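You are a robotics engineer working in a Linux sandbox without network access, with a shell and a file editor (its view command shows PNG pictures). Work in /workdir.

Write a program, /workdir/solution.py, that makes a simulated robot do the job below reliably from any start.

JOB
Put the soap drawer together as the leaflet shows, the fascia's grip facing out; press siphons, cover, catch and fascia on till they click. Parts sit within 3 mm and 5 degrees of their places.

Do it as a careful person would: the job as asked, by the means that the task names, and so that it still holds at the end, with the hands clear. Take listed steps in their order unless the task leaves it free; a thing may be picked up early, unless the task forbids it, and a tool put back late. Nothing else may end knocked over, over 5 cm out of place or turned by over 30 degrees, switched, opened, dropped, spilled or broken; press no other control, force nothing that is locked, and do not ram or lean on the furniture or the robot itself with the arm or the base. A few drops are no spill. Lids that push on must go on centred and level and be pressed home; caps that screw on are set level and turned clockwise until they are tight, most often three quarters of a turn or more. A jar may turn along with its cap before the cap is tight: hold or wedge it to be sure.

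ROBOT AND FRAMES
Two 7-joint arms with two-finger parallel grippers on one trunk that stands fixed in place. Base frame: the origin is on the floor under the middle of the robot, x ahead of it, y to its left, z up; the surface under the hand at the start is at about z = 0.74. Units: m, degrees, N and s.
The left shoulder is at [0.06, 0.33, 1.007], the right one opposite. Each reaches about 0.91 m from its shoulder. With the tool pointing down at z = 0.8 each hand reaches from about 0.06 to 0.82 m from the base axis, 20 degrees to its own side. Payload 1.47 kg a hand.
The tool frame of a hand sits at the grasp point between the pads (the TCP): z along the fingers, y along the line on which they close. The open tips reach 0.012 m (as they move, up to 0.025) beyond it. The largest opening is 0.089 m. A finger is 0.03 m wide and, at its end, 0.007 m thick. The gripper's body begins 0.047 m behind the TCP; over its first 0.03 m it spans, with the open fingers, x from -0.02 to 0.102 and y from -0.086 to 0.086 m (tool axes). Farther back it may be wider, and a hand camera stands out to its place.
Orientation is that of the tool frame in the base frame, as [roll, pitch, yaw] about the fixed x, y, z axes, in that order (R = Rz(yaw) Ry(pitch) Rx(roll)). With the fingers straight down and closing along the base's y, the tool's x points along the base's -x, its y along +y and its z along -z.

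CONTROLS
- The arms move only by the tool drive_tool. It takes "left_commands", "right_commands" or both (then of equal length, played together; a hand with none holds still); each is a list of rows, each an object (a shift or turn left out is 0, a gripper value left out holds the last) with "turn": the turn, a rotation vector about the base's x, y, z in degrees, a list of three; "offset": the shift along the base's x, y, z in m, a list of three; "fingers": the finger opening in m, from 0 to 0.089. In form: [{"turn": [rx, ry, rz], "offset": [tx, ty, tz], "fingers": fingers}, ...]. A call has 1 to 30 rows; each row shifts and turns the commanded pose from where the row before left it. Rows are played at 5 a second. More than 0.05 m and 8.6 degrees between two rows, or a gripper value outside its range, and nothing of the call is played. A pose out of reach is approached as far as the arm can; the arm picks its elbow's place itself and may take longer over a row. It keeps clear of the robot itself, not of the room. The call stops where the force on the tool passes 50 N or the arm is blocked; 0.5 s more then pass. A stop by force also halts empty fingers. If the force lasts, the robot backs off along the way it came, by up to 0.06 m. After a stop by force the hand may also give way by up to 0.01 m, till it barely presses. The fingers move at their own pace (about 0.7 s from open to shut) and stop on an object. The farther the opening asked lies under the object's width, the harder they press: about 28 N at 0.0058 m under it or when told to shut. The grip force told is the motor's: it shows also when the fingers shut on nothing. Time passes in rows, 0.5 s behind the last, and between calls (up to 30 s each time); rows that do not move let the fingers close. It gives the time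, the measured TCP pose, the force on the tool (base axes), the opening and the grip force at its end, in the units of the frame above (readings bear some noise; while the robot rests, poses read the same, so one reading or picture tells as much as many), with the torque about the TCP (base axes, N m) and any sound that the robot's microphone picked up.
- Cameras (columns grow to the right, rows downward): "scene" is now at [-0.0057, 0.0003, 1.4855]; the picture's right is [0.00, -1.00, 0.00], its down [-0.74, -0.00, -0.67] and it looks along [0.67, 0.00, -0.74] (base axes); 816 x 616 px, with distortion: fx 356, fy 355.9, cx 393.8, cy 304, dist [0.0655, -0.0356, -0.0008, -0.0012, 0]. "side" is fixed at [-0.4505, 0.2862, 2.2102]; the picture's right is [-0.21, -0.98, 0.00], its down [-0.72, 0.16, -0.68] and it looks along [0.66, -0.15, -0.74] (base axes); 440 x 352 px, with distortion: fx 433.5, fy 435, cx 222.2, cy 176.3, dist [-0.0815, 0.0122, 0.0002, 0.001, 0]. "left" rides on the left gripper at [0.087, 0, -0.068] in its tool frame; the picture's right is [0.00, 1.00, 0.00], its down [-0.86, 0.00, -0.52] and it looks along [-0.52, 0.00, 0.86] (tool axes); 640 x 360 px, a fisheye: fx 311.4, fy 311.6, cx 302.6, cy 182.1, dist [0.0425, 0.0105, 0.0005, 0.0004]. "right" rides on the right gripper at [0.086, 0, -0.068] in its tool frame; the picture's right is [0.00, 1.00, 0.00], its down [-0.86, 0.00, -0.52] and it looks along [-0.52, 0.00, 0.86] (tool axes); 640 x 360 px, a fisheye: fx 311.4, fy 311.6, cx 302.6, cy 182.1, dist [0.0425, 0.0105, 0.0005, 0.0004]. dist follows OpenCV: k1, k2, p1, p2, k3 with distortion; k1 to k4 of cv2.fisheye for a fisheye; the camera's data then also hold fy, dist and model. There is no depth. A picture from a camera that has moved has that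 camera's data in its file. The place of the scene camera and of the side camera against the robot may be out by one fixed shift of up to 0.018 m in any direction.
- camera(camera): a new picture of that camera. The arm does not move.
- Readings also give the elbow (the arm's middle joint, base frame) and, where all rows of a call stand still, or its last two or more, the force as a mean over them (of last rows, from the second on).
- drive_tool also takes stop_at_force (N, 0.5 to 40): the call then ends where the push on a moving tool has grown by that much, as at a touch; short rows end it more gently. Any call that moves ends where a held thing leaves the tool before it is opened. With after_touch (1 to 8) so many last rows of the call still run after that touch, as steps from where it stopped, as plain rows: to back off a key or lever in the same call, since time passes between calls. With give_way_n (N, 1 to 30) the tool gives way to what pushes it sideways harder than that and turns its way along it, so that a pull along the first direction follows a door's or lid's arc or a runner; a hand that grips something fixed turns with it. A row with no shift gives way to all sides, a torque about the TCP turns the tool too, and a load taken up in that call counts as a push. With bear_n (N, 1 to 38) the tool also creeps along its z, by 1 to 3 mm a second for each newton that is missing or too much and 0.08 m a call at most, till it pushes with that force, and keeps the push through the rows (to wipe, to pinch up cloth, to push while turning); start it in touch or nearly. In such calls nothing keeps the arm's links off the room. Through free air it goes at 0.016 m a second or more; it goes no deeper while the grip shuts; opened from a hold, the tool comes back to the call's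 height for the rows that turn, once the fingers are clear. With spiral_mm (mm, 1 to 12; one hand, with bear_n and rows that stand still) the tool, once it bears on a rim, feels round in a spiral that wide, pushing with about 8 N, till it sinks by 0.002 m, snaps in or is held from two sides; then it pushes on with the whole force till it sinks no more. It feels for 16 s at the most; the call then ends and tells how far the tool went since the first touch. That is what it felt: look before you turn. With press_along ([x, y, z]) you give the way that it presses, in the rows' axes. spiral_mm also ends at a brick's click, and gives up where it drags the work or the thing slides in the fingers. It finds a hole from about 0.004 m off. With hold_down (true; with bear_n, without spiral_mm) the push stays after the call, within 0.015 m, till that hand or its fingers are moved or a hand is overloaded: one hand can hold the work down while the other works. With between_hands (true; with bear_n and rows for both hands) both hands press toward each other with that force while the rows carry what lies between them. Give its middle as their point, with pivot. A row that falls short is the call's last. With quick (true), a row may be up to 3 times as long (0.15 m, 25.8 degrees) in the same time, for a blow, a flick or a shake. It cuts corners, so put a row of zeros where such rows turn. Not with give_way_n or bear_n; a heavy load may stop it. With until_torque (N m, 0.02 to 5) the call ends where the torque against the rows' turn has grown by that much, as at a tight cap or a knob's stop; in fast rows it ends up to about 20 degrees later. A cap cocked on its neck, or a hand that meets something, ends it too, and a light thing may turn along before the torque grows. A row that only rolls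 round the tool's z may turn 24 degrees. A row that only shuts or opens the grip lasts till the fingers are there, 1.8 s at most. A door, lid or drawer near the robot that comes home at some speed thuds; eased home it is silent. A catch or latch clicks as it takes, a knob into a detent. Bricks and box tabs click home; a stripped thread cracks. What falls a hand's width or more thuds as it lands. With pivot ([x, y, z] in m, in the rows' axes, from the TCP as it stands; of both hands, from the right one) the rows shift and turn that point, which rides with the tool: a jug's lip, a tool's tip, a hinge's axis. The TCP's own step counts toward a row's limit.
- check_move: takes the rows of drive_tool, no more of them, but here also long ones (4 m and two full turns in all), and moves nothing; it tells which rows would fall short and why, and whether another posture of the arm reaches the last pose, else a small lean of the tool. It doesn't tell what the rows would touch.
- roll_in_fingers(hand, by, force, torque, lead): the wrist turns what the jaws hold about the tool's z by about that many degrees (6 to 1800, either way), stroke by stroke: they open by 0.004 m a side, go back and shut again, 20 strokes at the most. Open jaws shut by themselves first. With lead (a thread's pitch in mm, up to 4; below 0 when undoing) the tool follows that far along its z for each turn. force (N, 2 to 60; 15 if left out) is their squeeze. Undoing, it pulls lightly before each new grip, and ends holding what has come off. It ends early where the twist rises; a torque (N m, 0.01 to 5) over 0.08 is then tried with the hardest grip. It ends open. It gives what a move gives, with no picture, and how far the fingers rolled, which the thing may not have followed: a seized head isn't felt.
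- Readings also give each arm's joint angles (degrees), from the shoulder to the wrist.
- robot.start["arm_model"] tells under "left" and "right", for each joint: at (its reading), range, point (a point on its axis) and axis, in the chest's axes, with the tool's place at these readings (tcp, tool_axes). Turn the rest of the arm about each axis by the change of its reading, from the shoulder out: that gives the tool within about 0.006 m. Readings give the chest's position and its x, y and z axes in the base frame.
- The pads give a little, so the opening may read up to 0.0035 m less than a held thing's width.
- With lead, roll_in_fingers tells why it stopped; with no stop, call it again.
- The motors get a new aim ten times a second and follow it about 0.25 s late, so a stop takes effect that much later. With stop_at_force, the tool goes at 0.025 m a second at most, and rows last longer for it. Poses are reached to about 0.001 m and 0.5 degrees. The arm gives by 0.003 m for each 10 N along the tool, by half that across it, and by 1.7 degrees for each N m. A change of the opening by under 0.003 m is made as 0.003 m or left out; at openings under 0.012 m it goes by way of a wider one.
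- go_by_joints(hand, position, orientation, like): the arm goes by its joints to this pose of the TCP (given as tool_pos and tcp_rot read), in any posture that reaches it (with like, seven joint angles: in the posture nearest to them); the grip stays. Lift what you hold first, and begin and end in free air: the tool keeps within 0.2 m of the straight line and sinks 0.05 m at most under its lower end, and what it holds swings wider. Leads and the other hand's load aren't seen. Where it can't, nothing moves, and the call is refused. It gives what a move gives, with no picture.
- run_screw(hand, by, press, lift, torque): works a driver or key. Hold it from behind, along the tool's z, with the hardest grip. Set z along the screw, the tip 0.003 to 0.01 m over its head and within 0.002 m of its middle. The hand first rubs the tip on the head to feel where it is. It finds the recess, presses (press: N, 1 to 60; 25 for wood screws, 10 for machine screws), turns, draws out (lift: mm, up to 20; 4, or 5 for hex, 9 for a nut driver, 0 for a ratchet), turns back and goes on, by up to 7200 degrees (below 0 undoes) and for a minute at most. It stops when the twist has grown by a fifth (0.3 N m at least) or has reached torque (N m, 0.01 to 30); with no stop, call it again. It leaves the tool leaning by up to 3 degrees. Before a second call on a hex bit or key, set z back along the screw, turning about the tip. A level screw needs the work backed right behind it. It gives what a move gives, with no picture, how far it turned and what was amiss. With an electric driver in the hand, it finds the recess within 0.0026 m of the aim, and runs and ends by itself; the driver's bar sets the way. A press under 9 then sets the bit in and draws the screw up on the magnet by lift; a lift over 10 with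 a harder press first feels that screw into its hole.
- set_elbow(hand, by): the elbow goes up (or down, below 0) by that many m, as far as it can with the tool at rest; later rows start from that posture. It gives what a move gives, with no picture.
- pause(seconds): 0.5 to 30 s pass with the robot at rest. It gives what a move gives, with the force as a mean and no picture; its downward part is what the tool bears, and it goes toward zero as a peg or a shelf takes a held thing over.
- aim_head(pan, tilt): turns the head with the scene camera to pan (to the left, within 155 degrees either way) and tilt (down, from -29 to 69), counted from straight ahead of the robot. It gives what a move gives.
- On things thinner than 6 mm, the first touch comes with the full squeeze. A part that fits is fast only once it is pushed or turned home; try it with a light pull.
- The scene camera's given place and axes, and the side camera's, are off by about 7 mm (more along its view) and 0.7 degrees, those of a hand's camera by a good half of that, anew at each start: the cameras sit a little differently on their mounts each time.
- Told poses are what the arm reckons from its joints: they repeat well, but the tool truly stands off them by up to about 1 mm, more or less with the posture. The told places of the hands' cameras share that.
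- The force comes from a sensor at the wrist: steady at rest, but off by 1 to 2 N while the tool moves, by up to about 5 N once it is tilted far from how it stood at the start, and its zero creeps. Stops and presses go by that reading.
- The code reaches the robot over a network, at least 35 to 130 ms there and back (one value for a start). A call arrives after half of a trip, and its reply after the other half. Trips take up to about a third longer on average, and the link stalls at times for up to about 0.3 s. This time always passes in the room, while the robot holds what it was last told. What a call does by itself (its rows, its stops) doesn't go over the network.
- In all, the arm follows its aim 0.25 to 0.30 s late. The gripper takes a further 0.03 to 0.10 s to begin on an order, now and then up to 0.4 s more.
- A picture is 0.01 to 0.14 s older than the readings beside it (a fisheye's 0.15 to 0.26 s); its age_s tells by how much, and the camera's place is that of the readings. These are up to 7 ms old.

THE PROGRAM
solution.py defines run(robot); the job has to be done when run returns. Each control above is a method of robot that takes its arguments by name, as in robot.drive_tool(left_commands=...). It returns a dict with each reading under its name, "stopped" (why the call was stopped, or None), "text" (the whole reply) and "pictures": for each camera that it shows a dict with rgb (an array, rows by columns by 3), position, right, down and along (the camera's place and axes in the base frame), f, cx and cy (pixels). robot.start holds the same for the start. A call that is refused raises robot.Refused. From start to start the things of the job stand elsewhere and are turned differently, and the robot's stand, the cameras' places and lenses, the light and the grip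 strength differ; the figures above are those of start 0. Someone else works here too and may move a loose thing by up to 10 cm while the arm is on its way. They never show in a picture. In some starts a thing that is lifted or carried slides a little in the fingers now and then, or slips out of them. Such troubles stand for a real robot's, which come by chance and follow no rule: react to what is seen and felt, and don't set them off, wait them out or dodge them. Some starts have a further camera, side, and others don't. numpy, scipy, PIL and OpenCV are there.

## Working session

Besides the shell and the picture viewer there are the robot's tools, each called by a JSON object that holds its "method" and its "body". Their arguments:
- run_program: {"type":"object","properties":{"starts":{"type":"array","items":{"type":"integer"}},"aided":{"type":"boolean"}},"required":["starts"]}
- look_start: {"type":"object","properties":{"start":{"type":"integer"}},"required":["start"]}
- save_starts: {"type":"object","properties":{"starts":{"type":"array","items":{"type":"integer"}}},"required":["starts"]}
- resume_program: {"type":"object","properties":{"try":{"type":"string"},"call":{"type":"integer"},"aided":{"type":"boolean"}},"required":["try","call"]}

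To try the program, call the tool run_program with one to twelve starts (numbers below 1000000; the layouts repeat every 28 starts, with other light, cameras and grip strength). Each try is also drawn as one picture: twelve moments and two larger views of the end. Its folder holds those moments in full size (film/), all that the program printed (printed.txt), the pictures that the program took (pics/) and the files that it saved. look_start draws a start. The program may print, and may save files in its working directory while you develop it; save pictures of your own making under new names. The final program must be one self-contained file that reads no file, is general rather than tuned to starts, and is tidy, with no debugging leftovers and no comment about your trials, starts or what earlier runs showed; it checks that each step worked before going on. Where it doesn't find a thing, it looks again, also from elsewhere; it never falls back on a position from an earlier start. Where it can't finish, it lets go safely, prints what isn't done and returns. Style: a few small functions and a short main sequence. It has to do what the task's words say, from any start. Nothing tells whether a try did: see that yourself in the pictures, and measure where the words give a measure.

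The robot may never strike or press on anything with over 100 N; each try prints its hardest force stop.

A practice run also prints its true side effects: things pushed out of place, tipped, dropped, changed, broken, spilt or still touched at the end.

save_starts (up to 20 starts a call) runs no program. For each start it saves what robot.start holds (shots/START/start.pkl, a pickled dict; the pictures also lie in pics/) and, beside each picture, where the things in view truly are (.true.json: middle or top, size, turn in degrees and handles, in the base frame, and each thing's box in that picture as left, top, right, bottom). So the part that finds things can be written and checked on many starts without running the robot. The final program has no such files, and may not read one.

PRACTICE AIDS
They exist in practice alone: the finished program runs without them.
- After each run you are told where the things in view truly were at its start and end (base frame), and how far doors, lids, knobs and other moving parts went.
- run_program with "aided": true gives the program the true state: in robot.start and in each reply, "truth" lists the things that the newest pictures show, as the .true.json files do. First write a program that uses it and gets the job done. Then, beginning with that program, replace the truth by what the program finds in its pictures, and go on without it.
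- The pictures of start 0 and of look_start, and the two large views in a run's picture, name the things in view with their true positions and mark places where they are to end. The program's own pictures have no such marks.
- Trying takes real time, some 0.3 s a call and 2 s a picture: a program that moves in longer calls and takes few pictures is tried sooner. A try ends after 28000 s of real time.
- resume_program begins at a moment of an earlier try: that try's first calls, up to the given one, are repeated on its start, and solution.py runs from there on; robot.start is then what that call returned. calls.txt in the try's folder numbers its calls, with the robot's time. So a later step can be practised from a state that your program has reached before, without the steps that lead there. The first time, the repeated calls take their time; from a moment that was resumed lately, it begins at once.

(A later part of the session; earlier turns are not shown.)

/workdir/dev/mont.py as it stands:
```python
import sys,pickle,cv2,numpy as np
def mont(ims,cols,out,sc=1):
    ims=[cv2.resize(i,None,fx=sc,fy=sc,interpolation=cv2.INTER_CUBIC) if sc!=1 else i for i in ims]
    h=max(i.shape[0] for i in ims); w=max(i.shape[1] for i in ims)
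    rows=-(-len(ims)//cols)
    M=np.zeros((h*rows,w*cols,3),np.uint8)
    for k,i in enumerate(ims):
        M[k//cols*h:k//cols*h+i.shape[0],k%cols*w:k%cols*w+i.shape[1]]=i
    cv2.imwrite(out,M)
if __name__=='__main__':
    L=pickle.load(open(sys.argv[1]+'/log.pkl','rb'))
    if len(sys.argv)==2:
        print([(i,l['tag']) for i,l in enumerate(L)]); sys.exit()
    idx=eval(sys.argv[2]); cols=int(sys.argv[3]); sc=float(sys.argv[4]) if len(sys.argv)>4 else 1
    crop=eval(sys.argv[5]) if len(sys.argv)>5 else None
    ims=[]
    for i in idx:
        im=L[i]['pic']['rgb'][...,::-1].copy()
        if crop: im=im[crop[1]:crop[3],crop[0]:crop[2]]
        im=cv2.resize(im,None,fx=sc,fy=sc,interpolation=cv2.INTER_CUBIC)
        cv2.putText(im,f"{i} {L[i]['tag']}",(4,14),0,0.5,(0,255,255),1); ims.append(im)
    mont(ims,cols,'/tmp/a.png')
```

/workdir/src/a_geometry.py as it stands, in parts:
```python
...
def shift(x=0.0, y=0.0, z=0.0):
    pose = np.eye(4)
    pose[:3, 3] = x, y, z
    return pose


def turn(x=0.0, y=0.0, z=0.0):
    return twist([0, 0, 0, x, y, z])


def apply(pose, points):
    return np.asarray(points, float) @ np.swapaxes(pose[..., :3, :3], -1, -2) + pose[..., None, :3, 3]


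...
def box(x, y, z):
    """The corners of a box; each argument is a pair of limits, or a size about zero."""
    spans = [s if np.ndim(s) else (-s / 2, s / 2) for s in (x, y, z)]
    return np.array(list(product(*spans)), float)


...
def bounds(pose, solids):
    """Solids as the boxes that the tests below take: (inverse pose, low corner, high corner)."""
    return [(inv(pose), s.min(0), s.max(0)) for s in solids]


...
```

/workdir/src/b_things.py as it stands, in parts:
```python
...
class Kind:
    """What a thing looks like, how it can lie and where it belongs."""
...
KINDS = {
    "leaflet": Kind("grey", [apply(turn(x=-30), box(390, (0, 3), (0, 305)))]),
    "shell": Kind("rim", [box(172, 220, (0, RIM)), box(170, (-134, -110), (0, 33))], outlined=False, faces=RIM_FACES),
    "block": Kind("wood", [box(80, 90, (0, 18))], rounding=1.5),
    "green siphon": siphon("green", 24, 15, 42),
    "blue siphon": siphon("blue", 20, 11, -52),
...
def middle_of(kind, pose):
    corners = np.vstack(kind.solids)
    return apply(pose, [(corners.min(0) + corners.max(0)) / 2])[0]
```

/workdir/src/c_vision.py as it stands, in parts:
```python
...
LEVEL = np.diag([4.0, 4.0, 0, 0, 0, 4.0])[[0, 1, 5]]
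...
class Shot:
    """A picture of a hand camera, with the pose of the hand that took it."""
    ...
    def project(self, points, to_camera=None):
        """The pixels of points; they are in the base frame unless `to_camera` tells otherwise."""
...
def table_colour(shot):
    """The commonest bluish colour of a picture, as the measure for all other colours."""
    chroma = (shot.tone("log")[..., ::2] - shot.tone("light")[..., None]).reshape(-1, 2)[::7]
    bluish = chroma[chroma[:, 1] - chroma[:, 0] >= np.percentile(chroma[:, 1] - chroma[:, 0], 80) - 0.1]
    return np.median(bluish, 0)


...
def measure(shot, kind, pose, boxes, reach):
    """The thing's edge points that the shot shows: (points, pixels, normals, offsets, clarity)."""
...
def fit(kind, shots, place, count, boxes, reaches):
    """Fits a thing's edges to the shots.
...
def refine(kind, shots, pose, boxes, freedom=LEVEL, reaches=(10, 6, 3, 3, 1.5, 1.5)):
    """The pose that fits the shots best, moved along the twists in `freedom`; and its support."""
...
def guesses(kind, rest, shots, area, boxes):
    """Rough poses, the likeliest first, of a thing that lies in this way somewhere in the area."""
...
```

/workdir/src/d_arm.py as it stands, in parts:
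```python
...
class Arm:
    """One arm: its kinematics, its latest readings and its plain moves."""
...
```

{"method": "run_program", "body": {"starts": [0,1,3,8,10,12], "aided": true}}

```text
start 0: the program ran to its end; ended at 22 s after 10 calls; force stops 0; side effects: none; picture: runs/009_start0/film.png
truly, at the start (base frame, m): soap drawer shell middle [0.674, 0.087, 0.766], turned 92.0 degrees; liquid gate middle [0.599, 0.267, 0.778], turned -97.0 degrees; prewash divider middle [0.642, 0.262, 0.778], turned -97.0 degrees; blue siphon middle [0.543, -0.101, 0.75], turned 121.0 degrees; green siphon middle [0.587, -0.224, 0.752], turned 93.0 degrees; softener cover middle [0.73, -0.239, 0.753], turned -70.0 degrees; release catch middle [0.628, -0.114, 0.749], turned -177.0 degrees; drawer fascia middle [0.84, 0.292, 0.751], turned 91.0 degrees
truly, at the end (base frame, m): soap drawer shell middle [0.674, 0.087, 0.766], turned 92.0 degrees; liquid gate middle [0.599, 0.267, 0.778], turned -97.0 degrees; prewash divider middle [0.642, 0.262, 0.778], turned -97.0 degrees; blue siphon middle [0.543, -0.101, 0.75], turned 121.0 degrees; green siphon middle [0.587, -0.224, 0.752], turned 93.0 degrees; softener cover middle [0.73, -0.239, 0.753], turned -70.0 degrees; release catch middle [0.628, -0.114, 0.749], turned -177.0 degrees; drawer fascia middle [0.84, 0.292, 0.751], turned 91.0 degrees; slotted block middle [0.62, 0.264, 0.749], turned -7.0 degrees
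[  2|   5|p1] dq [ 0.8 -0.1 -0.5  0.2 -0.4 -0.1  0.4] [ -8.8 -30.2   0.  128.    0.   82.2 101.2]
[  7|  16|p1] dq [ 1.1  0.  -0.8  0.1 -0.3 -0.1  0.5] [ -9.  -30.2   0.  128.   -0.   82.2 101.1]
[  7|  16|p1] infeasible (527.9 205.4 325.7 | 161.6 -6.7 147.2)
[ 12|  27|p1] dq [-1.6 -0.1  1.8  0.3 -0.2 -0.3  0.2] [ 15.6   4.    0.5 104.6  21.3  58.9 -84.6]
[ 15|  37|p2] dq [ 1.9 -0.  -1.6 -0.  -0.7  0.   1. ] [  -8.8  -30.2   -0.   128.     0.    82.2 -118.9]
[ 15|  37|p2] infeasible (527.9 -205.4 325.7 | -161.6 -6.7 -147.2)
[ 19|  48|p2] dq [-0.3 -0.1  0.4  0.1 -0.  -0.3 -0. ] [ 15.6   4.    0.5 104.7  21.3  58.9 -84.6]
[ 22|  58|p3] dq [ 1.9 -0.2 -1.6  0.1 -0.6  0.   0.6] [  -8.9  -30.2   -0.   128.    -0.    82.2 -118.9]

start 1: the program ran to its end; ended at 27 s after 10 calls; force stops 0; side effects: none; picture: runs/009_start1/film.png
truly, at the start (base frame, m): soap drawer shell middle [0.695, 0.05, 0.766], turned -150.0 degrees; liquid gate middle [0.542, 0.285, 0.778], turned -60.0 degrees; prewash divider middle [0.58, 0.307, 0.778], turned -60.0 degrees; blue siphon middle [0.72, 0.388, 0.75], turned -27.0 degrees; green siphon middle [0.694, -0.229, 0.752], turned 177.0 degrees; softener cover middle [0.574, -0.219, 0.753], turned -118.0 degrees; release catch middle [0.477, 0.043, 0.749], turned 16.0 degrees; drawer fascia middle [0.908, 0.33, 0.751], turned -21.0 degrees; slotted block middle [0.561, 0.296, 0.749], turned 30.0 degrees
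truly, at the end (base frame, m): soap drawer shell middle [0.695, 0.05, 0.766], turned -150.0 degrees; liquid gate middle [0.542, 0.285, 0.778], turned -60.0 degrees; prewash divider middle [0.58, 0.307, 0.778], turned -60.0 degrees; blue siphon middle [0.72, 0.388, 0.75], turned -27.0 degrees; green siphon middle [0.694, -0.229, 0.752], turned 177.0 degrees; softener cover middle [0.574, -0.219, 0.753], turned -118.0 degrees; release catch middle [0.477, 0.043, 0.749], turned 16.0 degrees; drawer fascia middle [0.908, 0.33, 0.751], turned -21.0 degrees; slotted block middle [0.561, 0.296, 0.749], turned 30.0 degrees
[  6|  13|p1] dq [ 0.  -0.1 -0.1  0.2  0.  -0.2  0.1] [ -8.8 -30.2   0.  128.   -0.   82.2 101.1]
[ 11|  26|p1] dq [ 0.9 -0.  -0.8  0.1 -0.3 -0.1  0.2] [ -8.9 -30.3  -0.  128.    0.   82.2 101.1]
[ 11|  26|p1] infeasible (527.9 205.4 325.7 | 161.6 -6.7 147.2)
[ 16|  37|p1] dq [-0.9  0.1  1.1 -0.1 -0.3  0.1  0.3] [ 15.6   4.    0.5 104.6  21.3  58.9 -84.6]
[ 19|  47|p2] dq [ 1.8 -0.1 -1.5  0.1 -0.6 -0.   0.5] [  -8.8  -30.2    0.   128.    -0.    82.2 -118.8]
[ 19|  47|p2] infeasible (527.9 -205.4 325.7 | -161.6 -6.7 -147.2)
[ 23|  58|p2] dq [-0.9  0.2  1.  -0.3 -0.   0.2  0.1] [ 15.6   3.9   0.5 104.7  21.3  58.9 -84.6]
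[ 27|  71|p3] dq [ 1.7  0.1 -1.2 -0.  -0.6 -0.1  1. ] [  -8.9  -30.2   -0.   128.     0.    82.2 -118.9]

start 3: the program ran to its end; ended at 26 s after 10 calls; force stops 0; side effects: none; picture: runs/009_start3/film.png
truly, at the start (base frame, m): soap drawer shell middle [0.516, 0.068, 0.766], turned 66.0 degrees; liquid gate middle [0.592, 0.283, 0.778], turned -109.0 degrees; prewash divider middle [0.633, 0.269, 0.778], turned -109.0 degrees; blue siphon middle [0.643, 0.397, 0.75], turned 125.0 degrees; green siphon middle [0.453, -0.18, 0.752], turned -118.0 degrees; softener cover middle [0.622, -0.172, 0.753], turned -69.0 degrees; release catch middle [0.586, -0.332, 0.749], turned -27.0 degrees; drawer fascia middle [0.817, 0.316, 0.751], turned -40.0 degrees; slotted block middle [0.612, 0.276, 0.749], turned -19.0 degrees
truly, at the end (base frame, m): soap drawer shell middle [0.516, 0.068, 0.766], turned 66.0 degrees; liquid gate middle [0.592, 0.283, 0.778], turned -109.0 degrees; prewash divider middle [0.633, 0.269, 0.778], turned -109.0 degrees; blue siphon middle [0.643, 0.397, 0.75], turned 125.0 degrees; green siphon middle [0.453, -0.18, 0.752], turned -118.0 degrees; softener cover middle [0.622, -0.172, 0.753], turned -69.0 degrees; release catch middle [0.586, -0.332, 0.749], turned -27.0 degrees; drawer fascia middle [0.817, 0.316, 0.751], turned -40.0 degrees; slotted block middle [0.612, 0.276, 0.749], turned -19.0 degrees
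[  6|  12|p1] dq [-1.  -0.1  0.5  0.2  0.5 -0.1 -0.5] [ -8.8 -30.2   0.  128.   -0.   82.2 101.2]
[ 11|  27|p1] dq [ 2.3  0.1 -1.6 -0.1 -0.9 -0.1  0.9] [ -9.  -30.2  -0.  128.1   0.   82.2 101.1]
[ 11|  27|p1] infeasible (527.9 205.4 325.7 | 161.6 -6.7 147.2)
[ 16|  37|p1] dq [-2.1 -0.1  2.3  0.2 -0.1 -0.2 -0.1] [ 15.6   4.    0.5 104.6  21.3  58.9 -84.6]
[ 18|  45|p2] dq [ 2.  -0.1 -1.7 -0.  -0.6  0.   0.6] [  -8.8  -30.2    0.   128.    -0.    82.2 -118.8]
[ 18|  45|p2] infeasible (527.9 -205.4 325.7 | -161.6 -6.7 -147.2)
[ 23|  54|p2] dq [-1.5 -0.   1.7  0.2 -0.  -0.3  0.1] [ 15.6   3.9   0.5 104.7  21.3  58.9 -84.6]
[ 26|  63|p3] dq [ 1.7  0.  -1.2 -0.1 -0.6  0.   0.9] [  -8.9  -30.2   -0.   128.1    0.    82.2 -118.9]

start 8: the program ran to its end; ended at 26 s after 10 calls; force stops 0; side effects: none; picture: runs/009_start8/film.png
truly, at the start (base frame, m): soap drawer shell middle [0.696, 0.08, 0.766], turned 93.0 degrees; liquid gate middle [0.729, 0.244, 0.778], turned -85.0 degrees; prewash divider middle [0.773, 0.248, 0.778], turned -85.0 degrees; blue siphon middle [0.613, 0.289, 0.75], turned 145.0 degrees; green siphon middle [0.572, -0.214, 0.752], turned 152.0 degrees; softener cover middle [0.738, -0.108, 0.753], turned -55.0 degrees; release catch middle [0.521, -0.016, 0.749], turned -7.0 degrees; drawer fascia middle [0.441, 0.207, 0.751], turned -25.0 degrees
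truly, at the end (base frame, m): soap drawer shell middle [0.696, 0.08, 0.766], turned 93.0 degrees; liquid gate middle [0.729, 0.244, 0.778], turned -85.0 degrees; prewash divider middle [0.773, 0.248, 0.778], turned -85.0 degrees; blue siphon middle [0.613, 0.289, 0.75], turned 145.0 degrees; green siphon middle [0.572, -0.214, 0.752], turned 152.0 degrees; softener cover middle [0.738, -0.108, 0.753], turned -55.0 degrees; release catch middle [0.521, -0.016, 0.749], turned -7.0 degrees; drawer fascia middle [0.441, 0.207, 0.751], turned -25.0 degrees
[  6|  13|p1] dq [ 0.6 -0.1 -0.6  0.1 -0.1 -0.2  0.1] [ -8.9 -30.2   0.  128.   -0.   82.2 101.1]
[ 11|  26|p1] dq [ 1.6 -0.2 -1.3  0.1 -0.5 -0.1  0.4] [ -8.9 -30.2  -0.  128.   -0.   82.2 101.1]
[ 11|  26|p1] infeasible (527.9 205.4 325.7 | 161.6 -6.7 147.2)
[ 16|  38|p1] dq [-0.6  0.1  0.7  0.1 -0.1 -0.  -0. ] [ 15.6   4.    0.5 104.6  21.3  58.9 -84.6]
[ 19|  47|p2] dq [ 2.1 -0.2 -1.8  0.2 -0.6 -0.2  0.6] [  -8.9  -30.2    0.   128.    -0.    82.2 -118.9]
[ 19|  47|p2] infeasible (527.9 -205.4 325.7 | -161.6 -6.7 -147.2)
[ 23|  56|p2] dq [-0.4  0.   0.4  0.   0.1 -0.  -0. ] [ 15.6   4.    0.5 104.7  21.3  58.9 -84.6]
[ 26|  67|p3] dq [ 1.8 -0.1 -1.6  0.2 -0.5 -0.2  0.5] [  -8.9  -30.2   -0.   128.    -0.    82.2 -118.9]

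start 10: the program ran to its end; ended at 28 s after 10 calls; force stops 0; side effects: none; picture: runs/009_start10/film.png
truly, at the start (base frame, m): soap drawer shell middle [0.452, 0.103, 0.766], turned 63.0 degrees; liquid gate middle [0.683, 0.278, 0.778], turned -103.0 degrees; prewash divider middle [0.726, 0.268, 0.778], turned -103.0 degrees; blue siphon middle [0.866, 0.29, 0.75], turned 160.0 degrees; green siphon middle [0.547, -0.081, 0.752], turned 137.0 degrees; softener cover middle [0.661, -0.299, 0.753], turned 7.0 degrees; release catch middle [0.459, -0.205, 0.749], turned 177.0 degrees; drawer fascia middle [0.475, 0.398, 0.751], turned 33.0 degrees
truly, at the end (base frame, m): soap drawer shell middle [0.452, 0.103, 0.766], turned 63.0 degrees; liquid gate middle [0.683, 0.278, 0.778], turned -103.0 degrees; prewash divider middle [0.726, 0.268, 0.778], turned -103.0 degrees; green siphon middle [0.547, -0.081, 0.752], turned 137.0 degrees; softener cover middle [0.661, -0.299, 0.753], turned 7.0 degrees; release catch middle [0.459, -0.205, 0.749], turned 177.0 degrees; drawer fascia middle [0.475, 0.398, 0.751], turned 33.0 degrees
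[  6|  13|p1] dq [ 0.4 -0.1 -0.4  0.1 -0.1 -0.2 -0. ] [ -8.8 -30.2  -0.  128.    0.   82.2 101.1]
[ 12|  25|p1] dq [ 2.  -0.2 -1.4  0.2 -0.7 -0.2  0.9] [ -8.9 -30.2   0.  128.    0.   82.2 101.1]
[ 12|  25|p1] infeasible (527.9 205.4 325.7 | 161.6 -6.7 147.2)
[ 16|  36|p1] dq [-1.7 -0.1  1.9  0.  -0.4 -0.   0.4] [ 15.6   4.1   0.5 104.6  21.3  58.9 -84.6]
[ 20|  49|p2] dq [ 1.7  0.1 -1.3  0.  -0.6 -0.1  0.5] [  -8.8  -30.2    0.   128.     0.    82.2 -118.8]
[ 20|  49|p2] infeasible (527.9 -205.4 325.7 | -161.6 -6.7 -147.2)
[ 24|  58|p2] dq [-1.5  0.1  1.8 -0.2 -0.3 -0.   0. ] [ 15.5   4.    0.5 104.7  21.3  58.9 -84.6]
[ 28|  71|p3] dq [ 1.8 -0.2 -1.2  0.2 -0.5 -0.3  0.6] [  -9.   -30.2   -0.   128.     0.    82.2 -118.9]

start 12: the program ran to its end; ended at 22 s after 10 calls; force stops 0; side effects: none; picture: runs/009_start12/film.png
truly, at the start (base frame, m): soap drawer shell middle [0.452, -0.001, 0.766], turned 96.0 degrees; liquid gate middle [0.609, 0.252, 0.778], turned -119.0 degrees; prewash divider middle [0.648, 0.231, 0.778], turned -119.0 degrees; blue siphon middle [0.917, 0.194, 0.75], turned -162.0 degrees; green siphon middle [0.354, -0.254, 0.752], turned 104.0 degrees; softener cover middle [0.678, -0.048, 0.753], turned -137.0 degrees; release catch middle [0.62, -0.18, 0.749], turned 58.0 degrees; drawer fascia middle [0.734, 0.294, 0.751], turned 108.0 degrees
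truly, at the end (base frame, m): soap drawer shell middle [0.452, -0.001, 0.766], turned 96.0 degrees; liquid gate middle [0.609, 0.252, 0.778], turned -119.0 degrees; prewash divider middle [0.648, 0.231, 0.778], turned -119.0 degrees; blue siphon middle [0.917, 0.194, 0.75], turned -162.0 degrees; green siphon middle [0.354, -0.254, 0.752], turned 104.0 degrees; softener cover middle [0.678, -0.048, 0.753], turned -137.0 degrees; release catch middle [0.62, -0.18, 0.749], turned 58.0 degrees; drawer fascia middle [0.734, 0.294, 0.751], turned 108.0 degrees; slotted block middle [0.628, 0.241, 0.749], turned -29.0 degrees
[  2|   4|p1] dq [ 0.5 -0.3 -0.3  0.3 -0.4 -0.3  0.4] [ -8.8 -30.2   0.  128.    0.   82.2 101.1]
[  7|  18|p1] dq [ 2.3 -0.2 -1.6  0.1 -0.9 -0.   0.8] [ -8.9 -30.2   0.  128.   -0.   82.2 101.1]
[  7|  18|p1] infeasible (527.9 205.4 325.7 | 161.6 -6.7 147.2)
[ 12|  29|p1] dq [-1.4 -0.   1.5  0.1 -0.2 -0.  -0.1] [ 15.6   4.    0.5 104.6  21.3  58.9 -84.6]
[ 14|  38|p2] dq [ 1.8 -0.3 -1.7  0.3 -0.5 -0.3  0.8] [  -8.8  -30.2    0.   128.     0.    82.2 -118.9]
[ 14|  38|p2] infeasible (527.9 -205.4 325.7 | -161.6 -6.7 -147.2)
[ 19|  47|p2] dq [-1.9  0.   2.  -0.1 -0.1 -0.   0.2] [ 15.6   4.    0.5 104.7  21.3  58.9 -84.6]
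[ 22|  55|p3] dq [ 1.9 -0.5 -1.8  0.3 -0.4 -0.3  0.5] [  -8.9  -30.2   -0.   128.    -0.    82.2 -118.9]
```

```bash
cd /workdir; python3 dev/mont.py runs/009_start1 "[0,1,2,3]" 2
```

```text
(no output)
```

View /tmp/a.png

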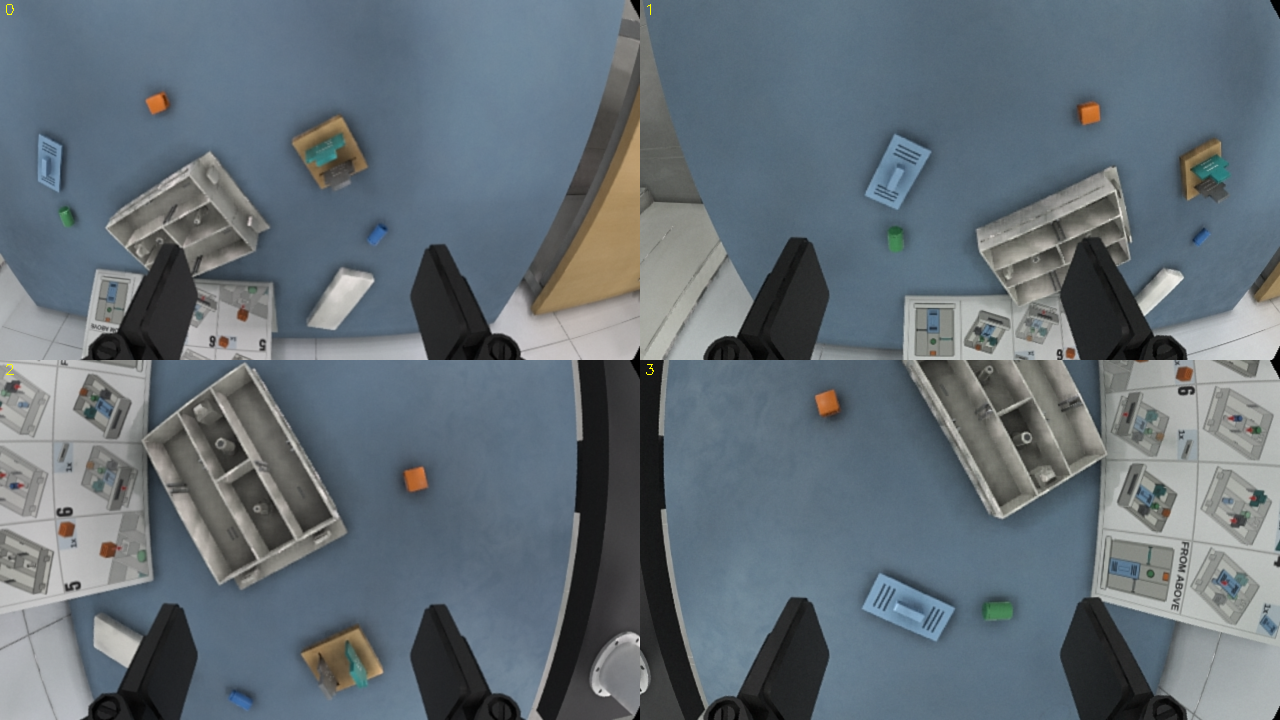

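```bash
cd /workdir; cat > dev/off.py <<'E'
"""offline harness"""
import glob,pickle,sys,time,json
_src=''.join(open(f).read() for f in sorted(glob.glob('/workdir/src/[a-z]_*.py')))
open('/tmp/all_src.py','w').write(_src)
exec(compile(_src,'/tmp/all_src.py','exec'))
np.set_printoptions(precision=2,suppress=True,linewidth=170)
def pz(T):
    return '(%.1f %.1f %.1f | %.1f %.1f %.1f)'%(*T[:3,3],*Rotation.from_matrix(T[:3,:3]).as_euler('xyz',degrees=True))
class FakeRobot:
    class Refused(Exception): pass
    def __init__(s,start): s.start=start
def start_of(n): return pickle.load(open(f'/workdir/shots/{n%28}/start.pkl','rb'))
def truth_of(n):
    t={}
    for f in glob.glob(f'/workdir/shots/{n%28}/pics/*.true.json'):
        j=json.load(open(f))
        for o in (j if isinstance(j,list) else j.get('things',j)): t[o['name']]=o
    return t
TN={'shell':'soap drawer shell','gate':'liquid gate','divider':'prewash divider','blue siphon':'blue siphon','green siphon':'green siphon','cover':'softener cover','catch':'release catch','fascia':'drawer fascia','block':'slotted block'}
def load(run):
    run=run if '/' in run else '/workdir/runs/'+run
    L=pickle.load(open(run+'/log.pkl','rb'))
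    n=int(run.split('start')[-1])
    rb=FakeRobot(start_of(n)); shots=[]; col={}
    for v in L:
        a=Arm(rb,v['cam'],v['state'])
        if 'mount' in v: a.mount=v['mount']; a.table=v['table']
        s=Shot(a,v['pic']); s.tag=v.get('tag'); s.log=v
        if v.get('colour') is not None: a.table_colour=v['colour']
        else: a.table_colour=col.setdefault(v['cam'],table_colour(s))
        shots.append(s)
    return shots
def start_shots(n):
    st=start_of(n); rb=FakeRobot(st); out=[]
    for side in('left','right'):
        a=Arm(rb,side,st); s=Shot(a,st['pictures'][side]); a.table_colour=table_colour(s); out.append(s)
    return out
def mont(ims,cols,out='/tmp/a.png',sc=1):
    ims=[i if i.ndim==3 else np.dstack([i]*3) for i in ims]
    ims=[cv2.resize(i,None,fx=sc,fy=sc,interpolation=cv2.INTER_CUBIC) if sc!=1 else i for i in ims]
    h=max(i.shape[0] for i in ims); w=max(i.shape[1] for i in ims)
    rows=-(-len(ims)//cols)
    M=np.zeros((h*rows,w*cols,3),np.uint8)
    for k,i in enumerate(ims):
        M[k//cols*h:k//cols*h+i.shape[0],k%cols*w:k%cols*w+i.shape[1]]=np.clip(i,0,255)
    cv2.imwrite(out,M[...,::-1])
def draw(shot,items,sc=1,crop=None,boxes=()):
    im=cv2.resize(shot.rgb,None,fx=sc,fy=sc,interpolation=cv2.INTER_CUBIC); px=[]
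    for kind,pose in items:
        m=measure(shot,kind,pose,boxes,3)
        if m is None: continue
        for p,c in zip(m[1],m[4]):
            cv2.circle(im,tuple(np.int32(np.round(((p+0.5)*sc-0.5)*16))),12,(255,255*float(c),0),-1,cv2.LINE_8,4)
        px.append(m[1])
    if crop and px:
        c=(np.vstack(px).min(0)+np.vstack(px).max(0))/2*sc
        x,y=np.clip(c-np.array(crop)/2,0,np.array(im.shape[1::-1])-crop).astype(int)
        im=im[y:y+crop[1],x:x+crop[0]]
    return im
def rectified(shot,area,cell,z=0):
    x,y=np.meshgrid(np.arange(area[0],area[2],cell),np.arange(area[1],area[3],cell))
    p=shot.project(np.stack([x.ravel(),y.ravel(),0*x.ravel()+z],1)).reshape(*x.shape,2).astype(np.float32)
    return cv2.remap(shot.rgb,p[...,0],p[...,1],cv2.INTER_LINEAR)
E
cd dev; python3 - <<'E'
from off import *
ims=[]
for n in (0,1,3,8,10,12):
    S=load(f'009_start{n}')
    print(n,[s.arm.table_colour for s in S[:2]])
    for s in S[2:]: ims.append(rectified(s,(700,-350,1100,350),2))
mont(ims,6)
E
```

```text
0 [array([-0.18,  0.14], dtype=float32), array([-0.14,  0.1 ], dtype=float32)]
1 [array([-0.17,  0.14], dtype=float32), array([-0.19,  0.13], dtype=float32)]
3 [array([-0.21,  0.16], dtype=float32), array([-0.18,  0.15], dtype=float32)]
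8 [array([-0.25,  0.19], dtype=float32), array([-0.17,  0.12], dtype=float32)]
10 [array([-0.18,  0.14], dtype=float32), array([-0.22,  0.18], dtype=float32)]
12 [array([-0.19,  0.15], dtype=float32), array([-0.18,  0.15], dtype=float32)]
```

View /tmp/a.png

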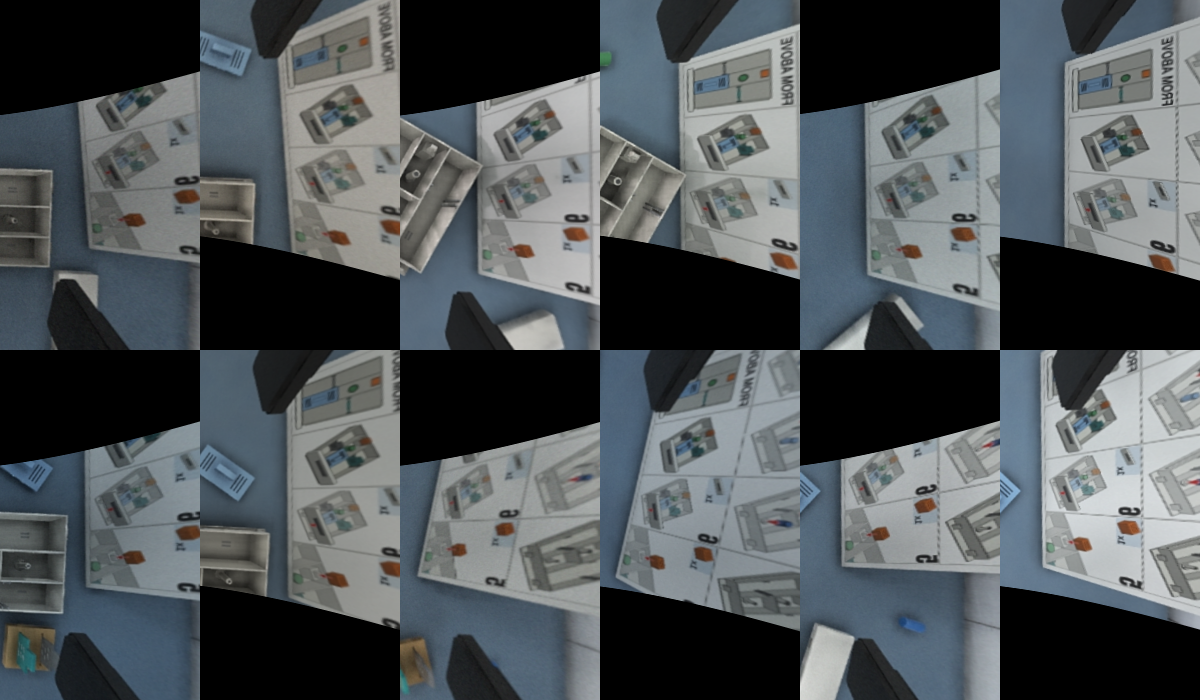

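```bash
cd /workdir/dev; python3 - <<'E'
from off import *
from scipy.optimize import least_squares
st=start_of(0); P=st['pictures']['scene']
R=np.array([P['right'],P['down'],P['along']]); C=np.array(P['position'])*1000-(0,0,740)
K=np.array([[P['f'],0,P['cx']],[0,P['fy'],P['cy']],[0,0,1]])
def pr(X): return cv2.projectPoints((X-C)@R.T,np.zeros(3),np.zeros(3),K,np.array(P['dist']))[0][:,0]
obs=np.array([(346,149),(491,149),(488,256),(347,250)],float)
for lean in (5,10,15,20,25,30):
    def f(x):
        T=shift(x[0],x[1])@turn(z=x[2]-90)@turn(x=-lean)
        return (pr(apply(T,[(-x[3]/2,0,x[4]),(x[3]/2,0,x[4]),(x[3]/2,0,0),(-x[3]/2,0,0)]))-obs).ravel()
    r=least_squares(f,[860,-50,0,390,280]); print(lean,r.x,r.fun)
ims=[]
for n in (10,12,17,1):
    st=start_of(n)
    for c in ('scene','side'):
        if c in st['pictures']:
            im=st['pictures'][c]['rgb']; ims.append(cv2.resize(im,(560,423)))
mont(ims,3)
E
```

```text
5 [894.43 -64.91  -1.75 408.19 317.08] [-3.94 -0.04  7.95  2.06 -9.87 -2.92  4.88  0.46]
10 [892.87 -65.78  -1.5  414.9  309.81] [-3.36 -0.1   7.05  1.66 -8.51 -2.77  4.05  0.93]
15 [891.61 -66.63  -1.34 421.18 304.99] [-2.81 -0.18  6.14  1.36 -7.22 -2.62  3.29  1.28]
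20 [890.6  -67.41  -1.25 427.12 302.45] [-2.26 -0.28  5.24  1.14 -6.01 -2.47  2.58  1.52]
25 [889.8  -68.1   -1.23 432.84 302.11] [-1.7  -0.39  4.34  0.99 -4.86 -2.32  1.89  1.69]
30 [889.17 -68.72  -1.24 438.41 303.95] [-1.12 -0.51  3.44  0.88 -3.75 -2.17  1.2   1.79]
```

View /tmp/a.png

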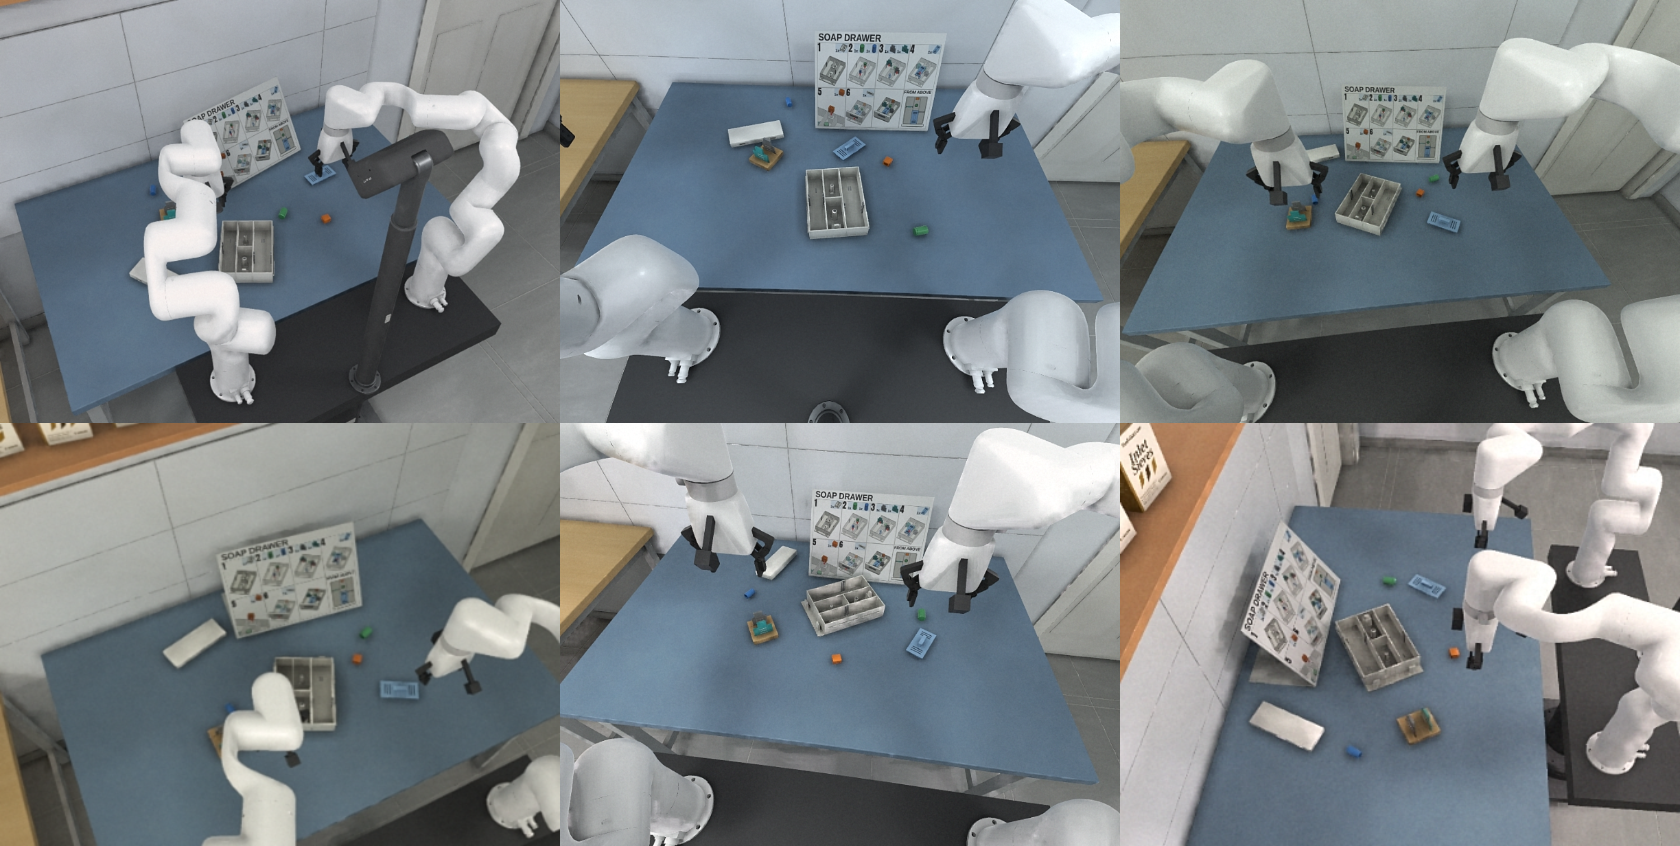

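```bash
cd /workdir/dev; python3 - <<'E'
from off import *
k=Kind("grey",[box(430,(0,3),(0,305))])
ims=[]
for n,g in ((0,(866,-60,4)),(1,(860,-15,0)),(3,(835,-15,0)),(12,(785,-130,0))):
    S=load(f'009_start{n}')
    def place(x,i): return shift(g[0]+20*x[0],g[1]+30*x[1])@turn(z=g[2]-90+4*x[2])@turn(x=-30-8*x[3])@np.diag([1+0.1*x[4],1,1+0.1*x[5],1])
    x,s=fit(k,S,place,6,[],(20,20,14,10,6,3,3))
    print(n,x,s,'lean',30+8*x[3],'w',430*(1+.1*x[4]),'h',305*(1+.1*x[5]))
    if n in(1,12):
        ims+=[draw(s,[(k,place(x,0))]) for s in S]
mont(ims,4,sc=0.75)
E
```

```text
0 [-0.33  0.07 -2.25 -0.45 -0.45 -0.  ] 0.5693826056359209 lean 26.390476607089933 w 410.7234404910346 h 304.99647110354124
1 [-0.35  0.03 -0.1   0.1  -0.13 -0.  ] 0.6112418406010187 lean 30.78924637826085 w 424.40106549514763 h 304.998898974266
3 [-0.35  0.07 -0.15 -0.02 -0.14  0.  ] 0.666710472618916 lean 29.8445006839146 w 423.91577863635706 h 305.00206615052514
12 [-0.23 -0.01 -0.08  0.12 -0.07  0.11] 0.8728549819075501 lean 30.955486683661828 w 426.93873184538654 h 308.2955185918384
```

View /tmp/a.png

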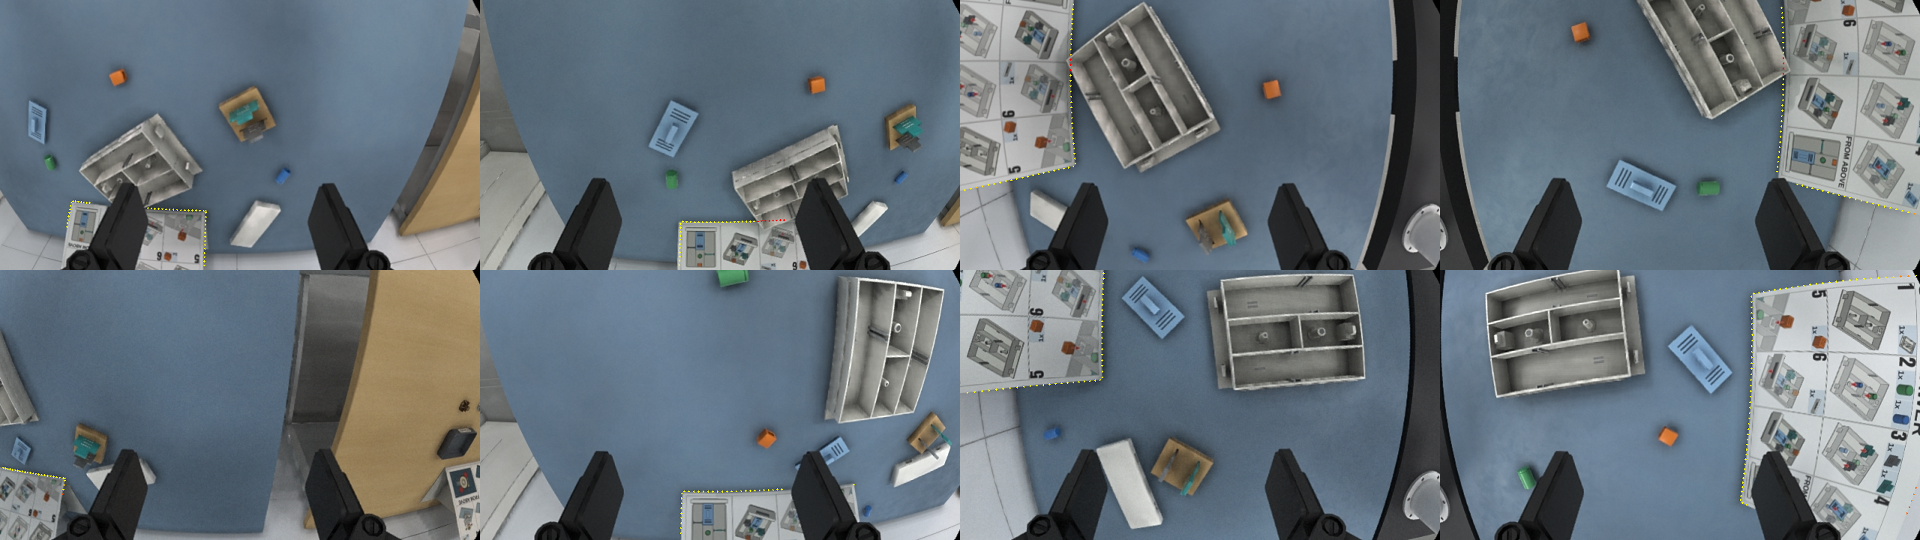

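```bash
cd /workdir; python3 - <<'E'
import re
p='src/b_things.py'; s=open(p).read()
s=s.replace('''Kind("grey", [apply(turn(x=-30), box(390, (0, 3), (0, 305)))]),''','''Kind("grey", [apply(turn(x=-30), box(424, (0, 3), (0, 305)))]),''')
open(p,'w').write(s)
E
cd dev; cat > t_det.py <<'E'
from off import *
AREA=(270,-560,1030,560)
def det(name,S,boxes,area=AREA,rests=None):
    kind=KINDS[name]; out=[]
    for ri,rest in enumerate(kind.rests):
        if ri and not rests: break
        for sc,g in guesses(kind,rest,S,area,boxes):
            p,su=refine(kind,S,g,boxes,LEVEL*(4 if name=='leaflet' else 1),(20,14,10,6,3,3) if name=='leaflet' else (6,4,3,3))
            out.append((sc,su,ri,p))
    return sorted(out,key=lambda o:-o[0]*o[1])
def run(S,n):
    T=truth_of(n); boxes=[]; items=[]
    for name in('leaflet','shell','block','cover','fascia','green siphon','blue siphon','catch'):
        t=time.time(); o=det(name,S,boxes); t=time.time()-t
        if not o: print(n,name,'none'); continue
        p=o[0][3]; m=middle_of(KINDS[name],p); tr=T.get(TN.get(name))
        err=(m[:2]-np.array(tr['centre'][:2])*1000) if tr else m[:2]
        print(n,name,' '.join('%.2f/%.2f'%x[:2] for x in o),err.round(0),'yaw %.0f'%np.degrees(np.arctan2(p[1,0],p[0,0])),tr and tr['yaw'],'%.1fs'%t)
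        boxes+=bounds(p,KINDS[name].solids); items.append((KINDS[name],p))
    return items
if __name__=='__main__':
    ims=[]
    for n in (0,1,3,8,10,12):
        S=load(f'009_start{n}'); it=run(S,n); ims+=[draw(s,it) for s in S[2:]]
    mont(ims,3)
E
python3 - < t_det.py
```

```text
0 leaflet 0.49/0.13 0.39/0.15 [938. -71.] yaw 96 None 0.3s
0 shell 0.39/0.51 0.20/0.28 [-1. -7.] yaw 92 92.0 0.8s
0 block 0.50/0.52 0.21/0.01 [619. 258.] yaw 84 None 1.6s
0 cover 0.39/0.61 0.23/0.07 [ 4. -1.] yaw 110 -70.0 1.7s
0 fascia 0.61/0.26 0.29/0.28 [-13.  18.] yaw 82 91.0 0.5s
0 green siphon 0.57/0.56 0.28/0.54 [2. 3.] yaw 4 93.0 0.6s
0 blue siphon 0.62/0.49 0.24/0.36 [ 1. -1.] yaw 31 121.0 0.6s
0 catch 0.59/0.40 0.24/0.37 [2. 1.] yaw 1 -177.0 0.6s
1 leaflet 0.40/0.13 0.31/0.13 [835.  61.] yaw 27 None 0.3s
1 shell 0.17/0.54 0.12/0.16 [-2.  1.] yaw -151 -150.0 0.8s
1 block 0.43/0.56 0.25/0.16 [-0.  2.] yaw 118 30.0 1.6s
1 cover 0.45/0.65 0.22/0.01 [-2.  1.] yaw 62 -118.0 1.7s
1 fascia 0.67/0.73 0.48/0.25 [-1.  2.] yaw 160 -21.0 0.5s
1 green siphon 0.53/0.54 0.28/0.53 [-0.  2.] yaw 89 177.0 0.5s
1 blue siphon 0.60/0.73 0.23/0.46 [-3. -0.] yaw 61 -27.0 0.6s
1 catch 0.54/0.52 0.26/0.47 [-2.  3.] yaw 17 16.0 0.6s
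3 leaflet 0.35/0.08 0.41/0.06 [957. -57.] yaw 83 None 0.3s
3 shell 0.31/0.38 [4. 4.] yaw 65 66.0 0.7s
3 block 0.42/0.36 0.19/0.20 [ 7. -4.] yaw 72 -19.0 1.5s
3 cover 0.47/0.58 0.25/0.03 [3. 1.] yaw 112 -69.0 1.7s
3 fascia 0.56/0.45 0.47/0.24 [ 9. -4.] yaw 139 -40.0 0.5s
3 green siphon 0.60/0.36 0.26/0.38 [-1.  4.] yaw 151 -118.0 0.5s
3 blue siphon 0.47/0.30 0.18/0.20 [ 6. -5.] yaw 58 125.0 0.6s
3 catch 0.57/0.43 0.32/0.43 [4. 1.] yaw 151 -27.0 0.6s
8 leaflet 0.42/0.24 0.50/0.15 [780.  79.] yaw 3 None 0.3s
8 shell none
8 block 0.23/0.33 0.39/0.09 [386. 232.] yaw 64 None 1.5s
8 cover 0.49/0.64 0.25/0.03 [2. 5.] yaw 125 -55.0 1.7s
8 fascia 0.78/0.51 0.39/0.12 [-8.  1.] yaw 154 -25.0 0.5s
8 green siphon 0.60/0.43 0.29/0.39 [-4. -1.] yaw 63 152.0 0.5s
8 blue siphon 0.63/0.66 0.29/0.17 [-10.   0.] yaw 60 145.0 0.5s
8 catch 0.44/0.44 0.33/0.35 [-2.  3.] yaw -3 -7.0 0.5s
10 leaflet 0.40/0.13 0.40/0.12 [951. -22.] yaw 91 None 0.3s
10 shell 0.38/0.52 0.19/0.27 [-0. -1.] yaw 63 63.0 0.8s
10 block 0.41/0.34 0.37/0.19 [698. 274.] yaw 169 None 1.6s
10 cover 0.44/0.67 0.27/0.08 [-3.  0.] yaw 7 7.0 1.7s
10 fascia 0.82/0.84 0.42/0.15 [-0. -1.] yaw 33 33.0 0.5s
10 green siphon 0.68/0.71 0.29/0.33 [-1. -1.] yaw 46 137.0 0.6s
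10 blue siphon 0.49/0.58 0.38/0.57 [-8. -6.] yaw 76 160.0 0.6s
10 catch 0.61/0.46 0.27/0.34 [-2. -1.] yaw -2 177.0 0.6s
12 leaflet 0.42/0.22 0.43/0.16 [ 871. -129.] yaw 96 None 0.3s
12 shell 0.44/0.65 0.17/0.35 [-1.  2.] yaw 96 96.0 0.9s
12 block 0.52/0.68 0.22/0.38 [630. 244.] yaw 61 None 1.6s
12 cover 0.54/0.70 0.28/0.06 [1. 2.] yaw 43 -137.0 1.7s
12 fascia 0.64/0.69 0.28/0.15 [-1.  1.] yaw 108 108.0 0.5s
12 green siphon 0.55/0.37 0.28/0.28 [0. 2.] yaw 43 104.0 0.5s
12 blue siphon 0.54/0.56 0.44/0.63 [-6. -0.] yaw 104 -162.0 0.5s
12 catch 0.64/0.55 0.31/0.46 [-2. -0.] yaw 59 58.0 0.6s
```

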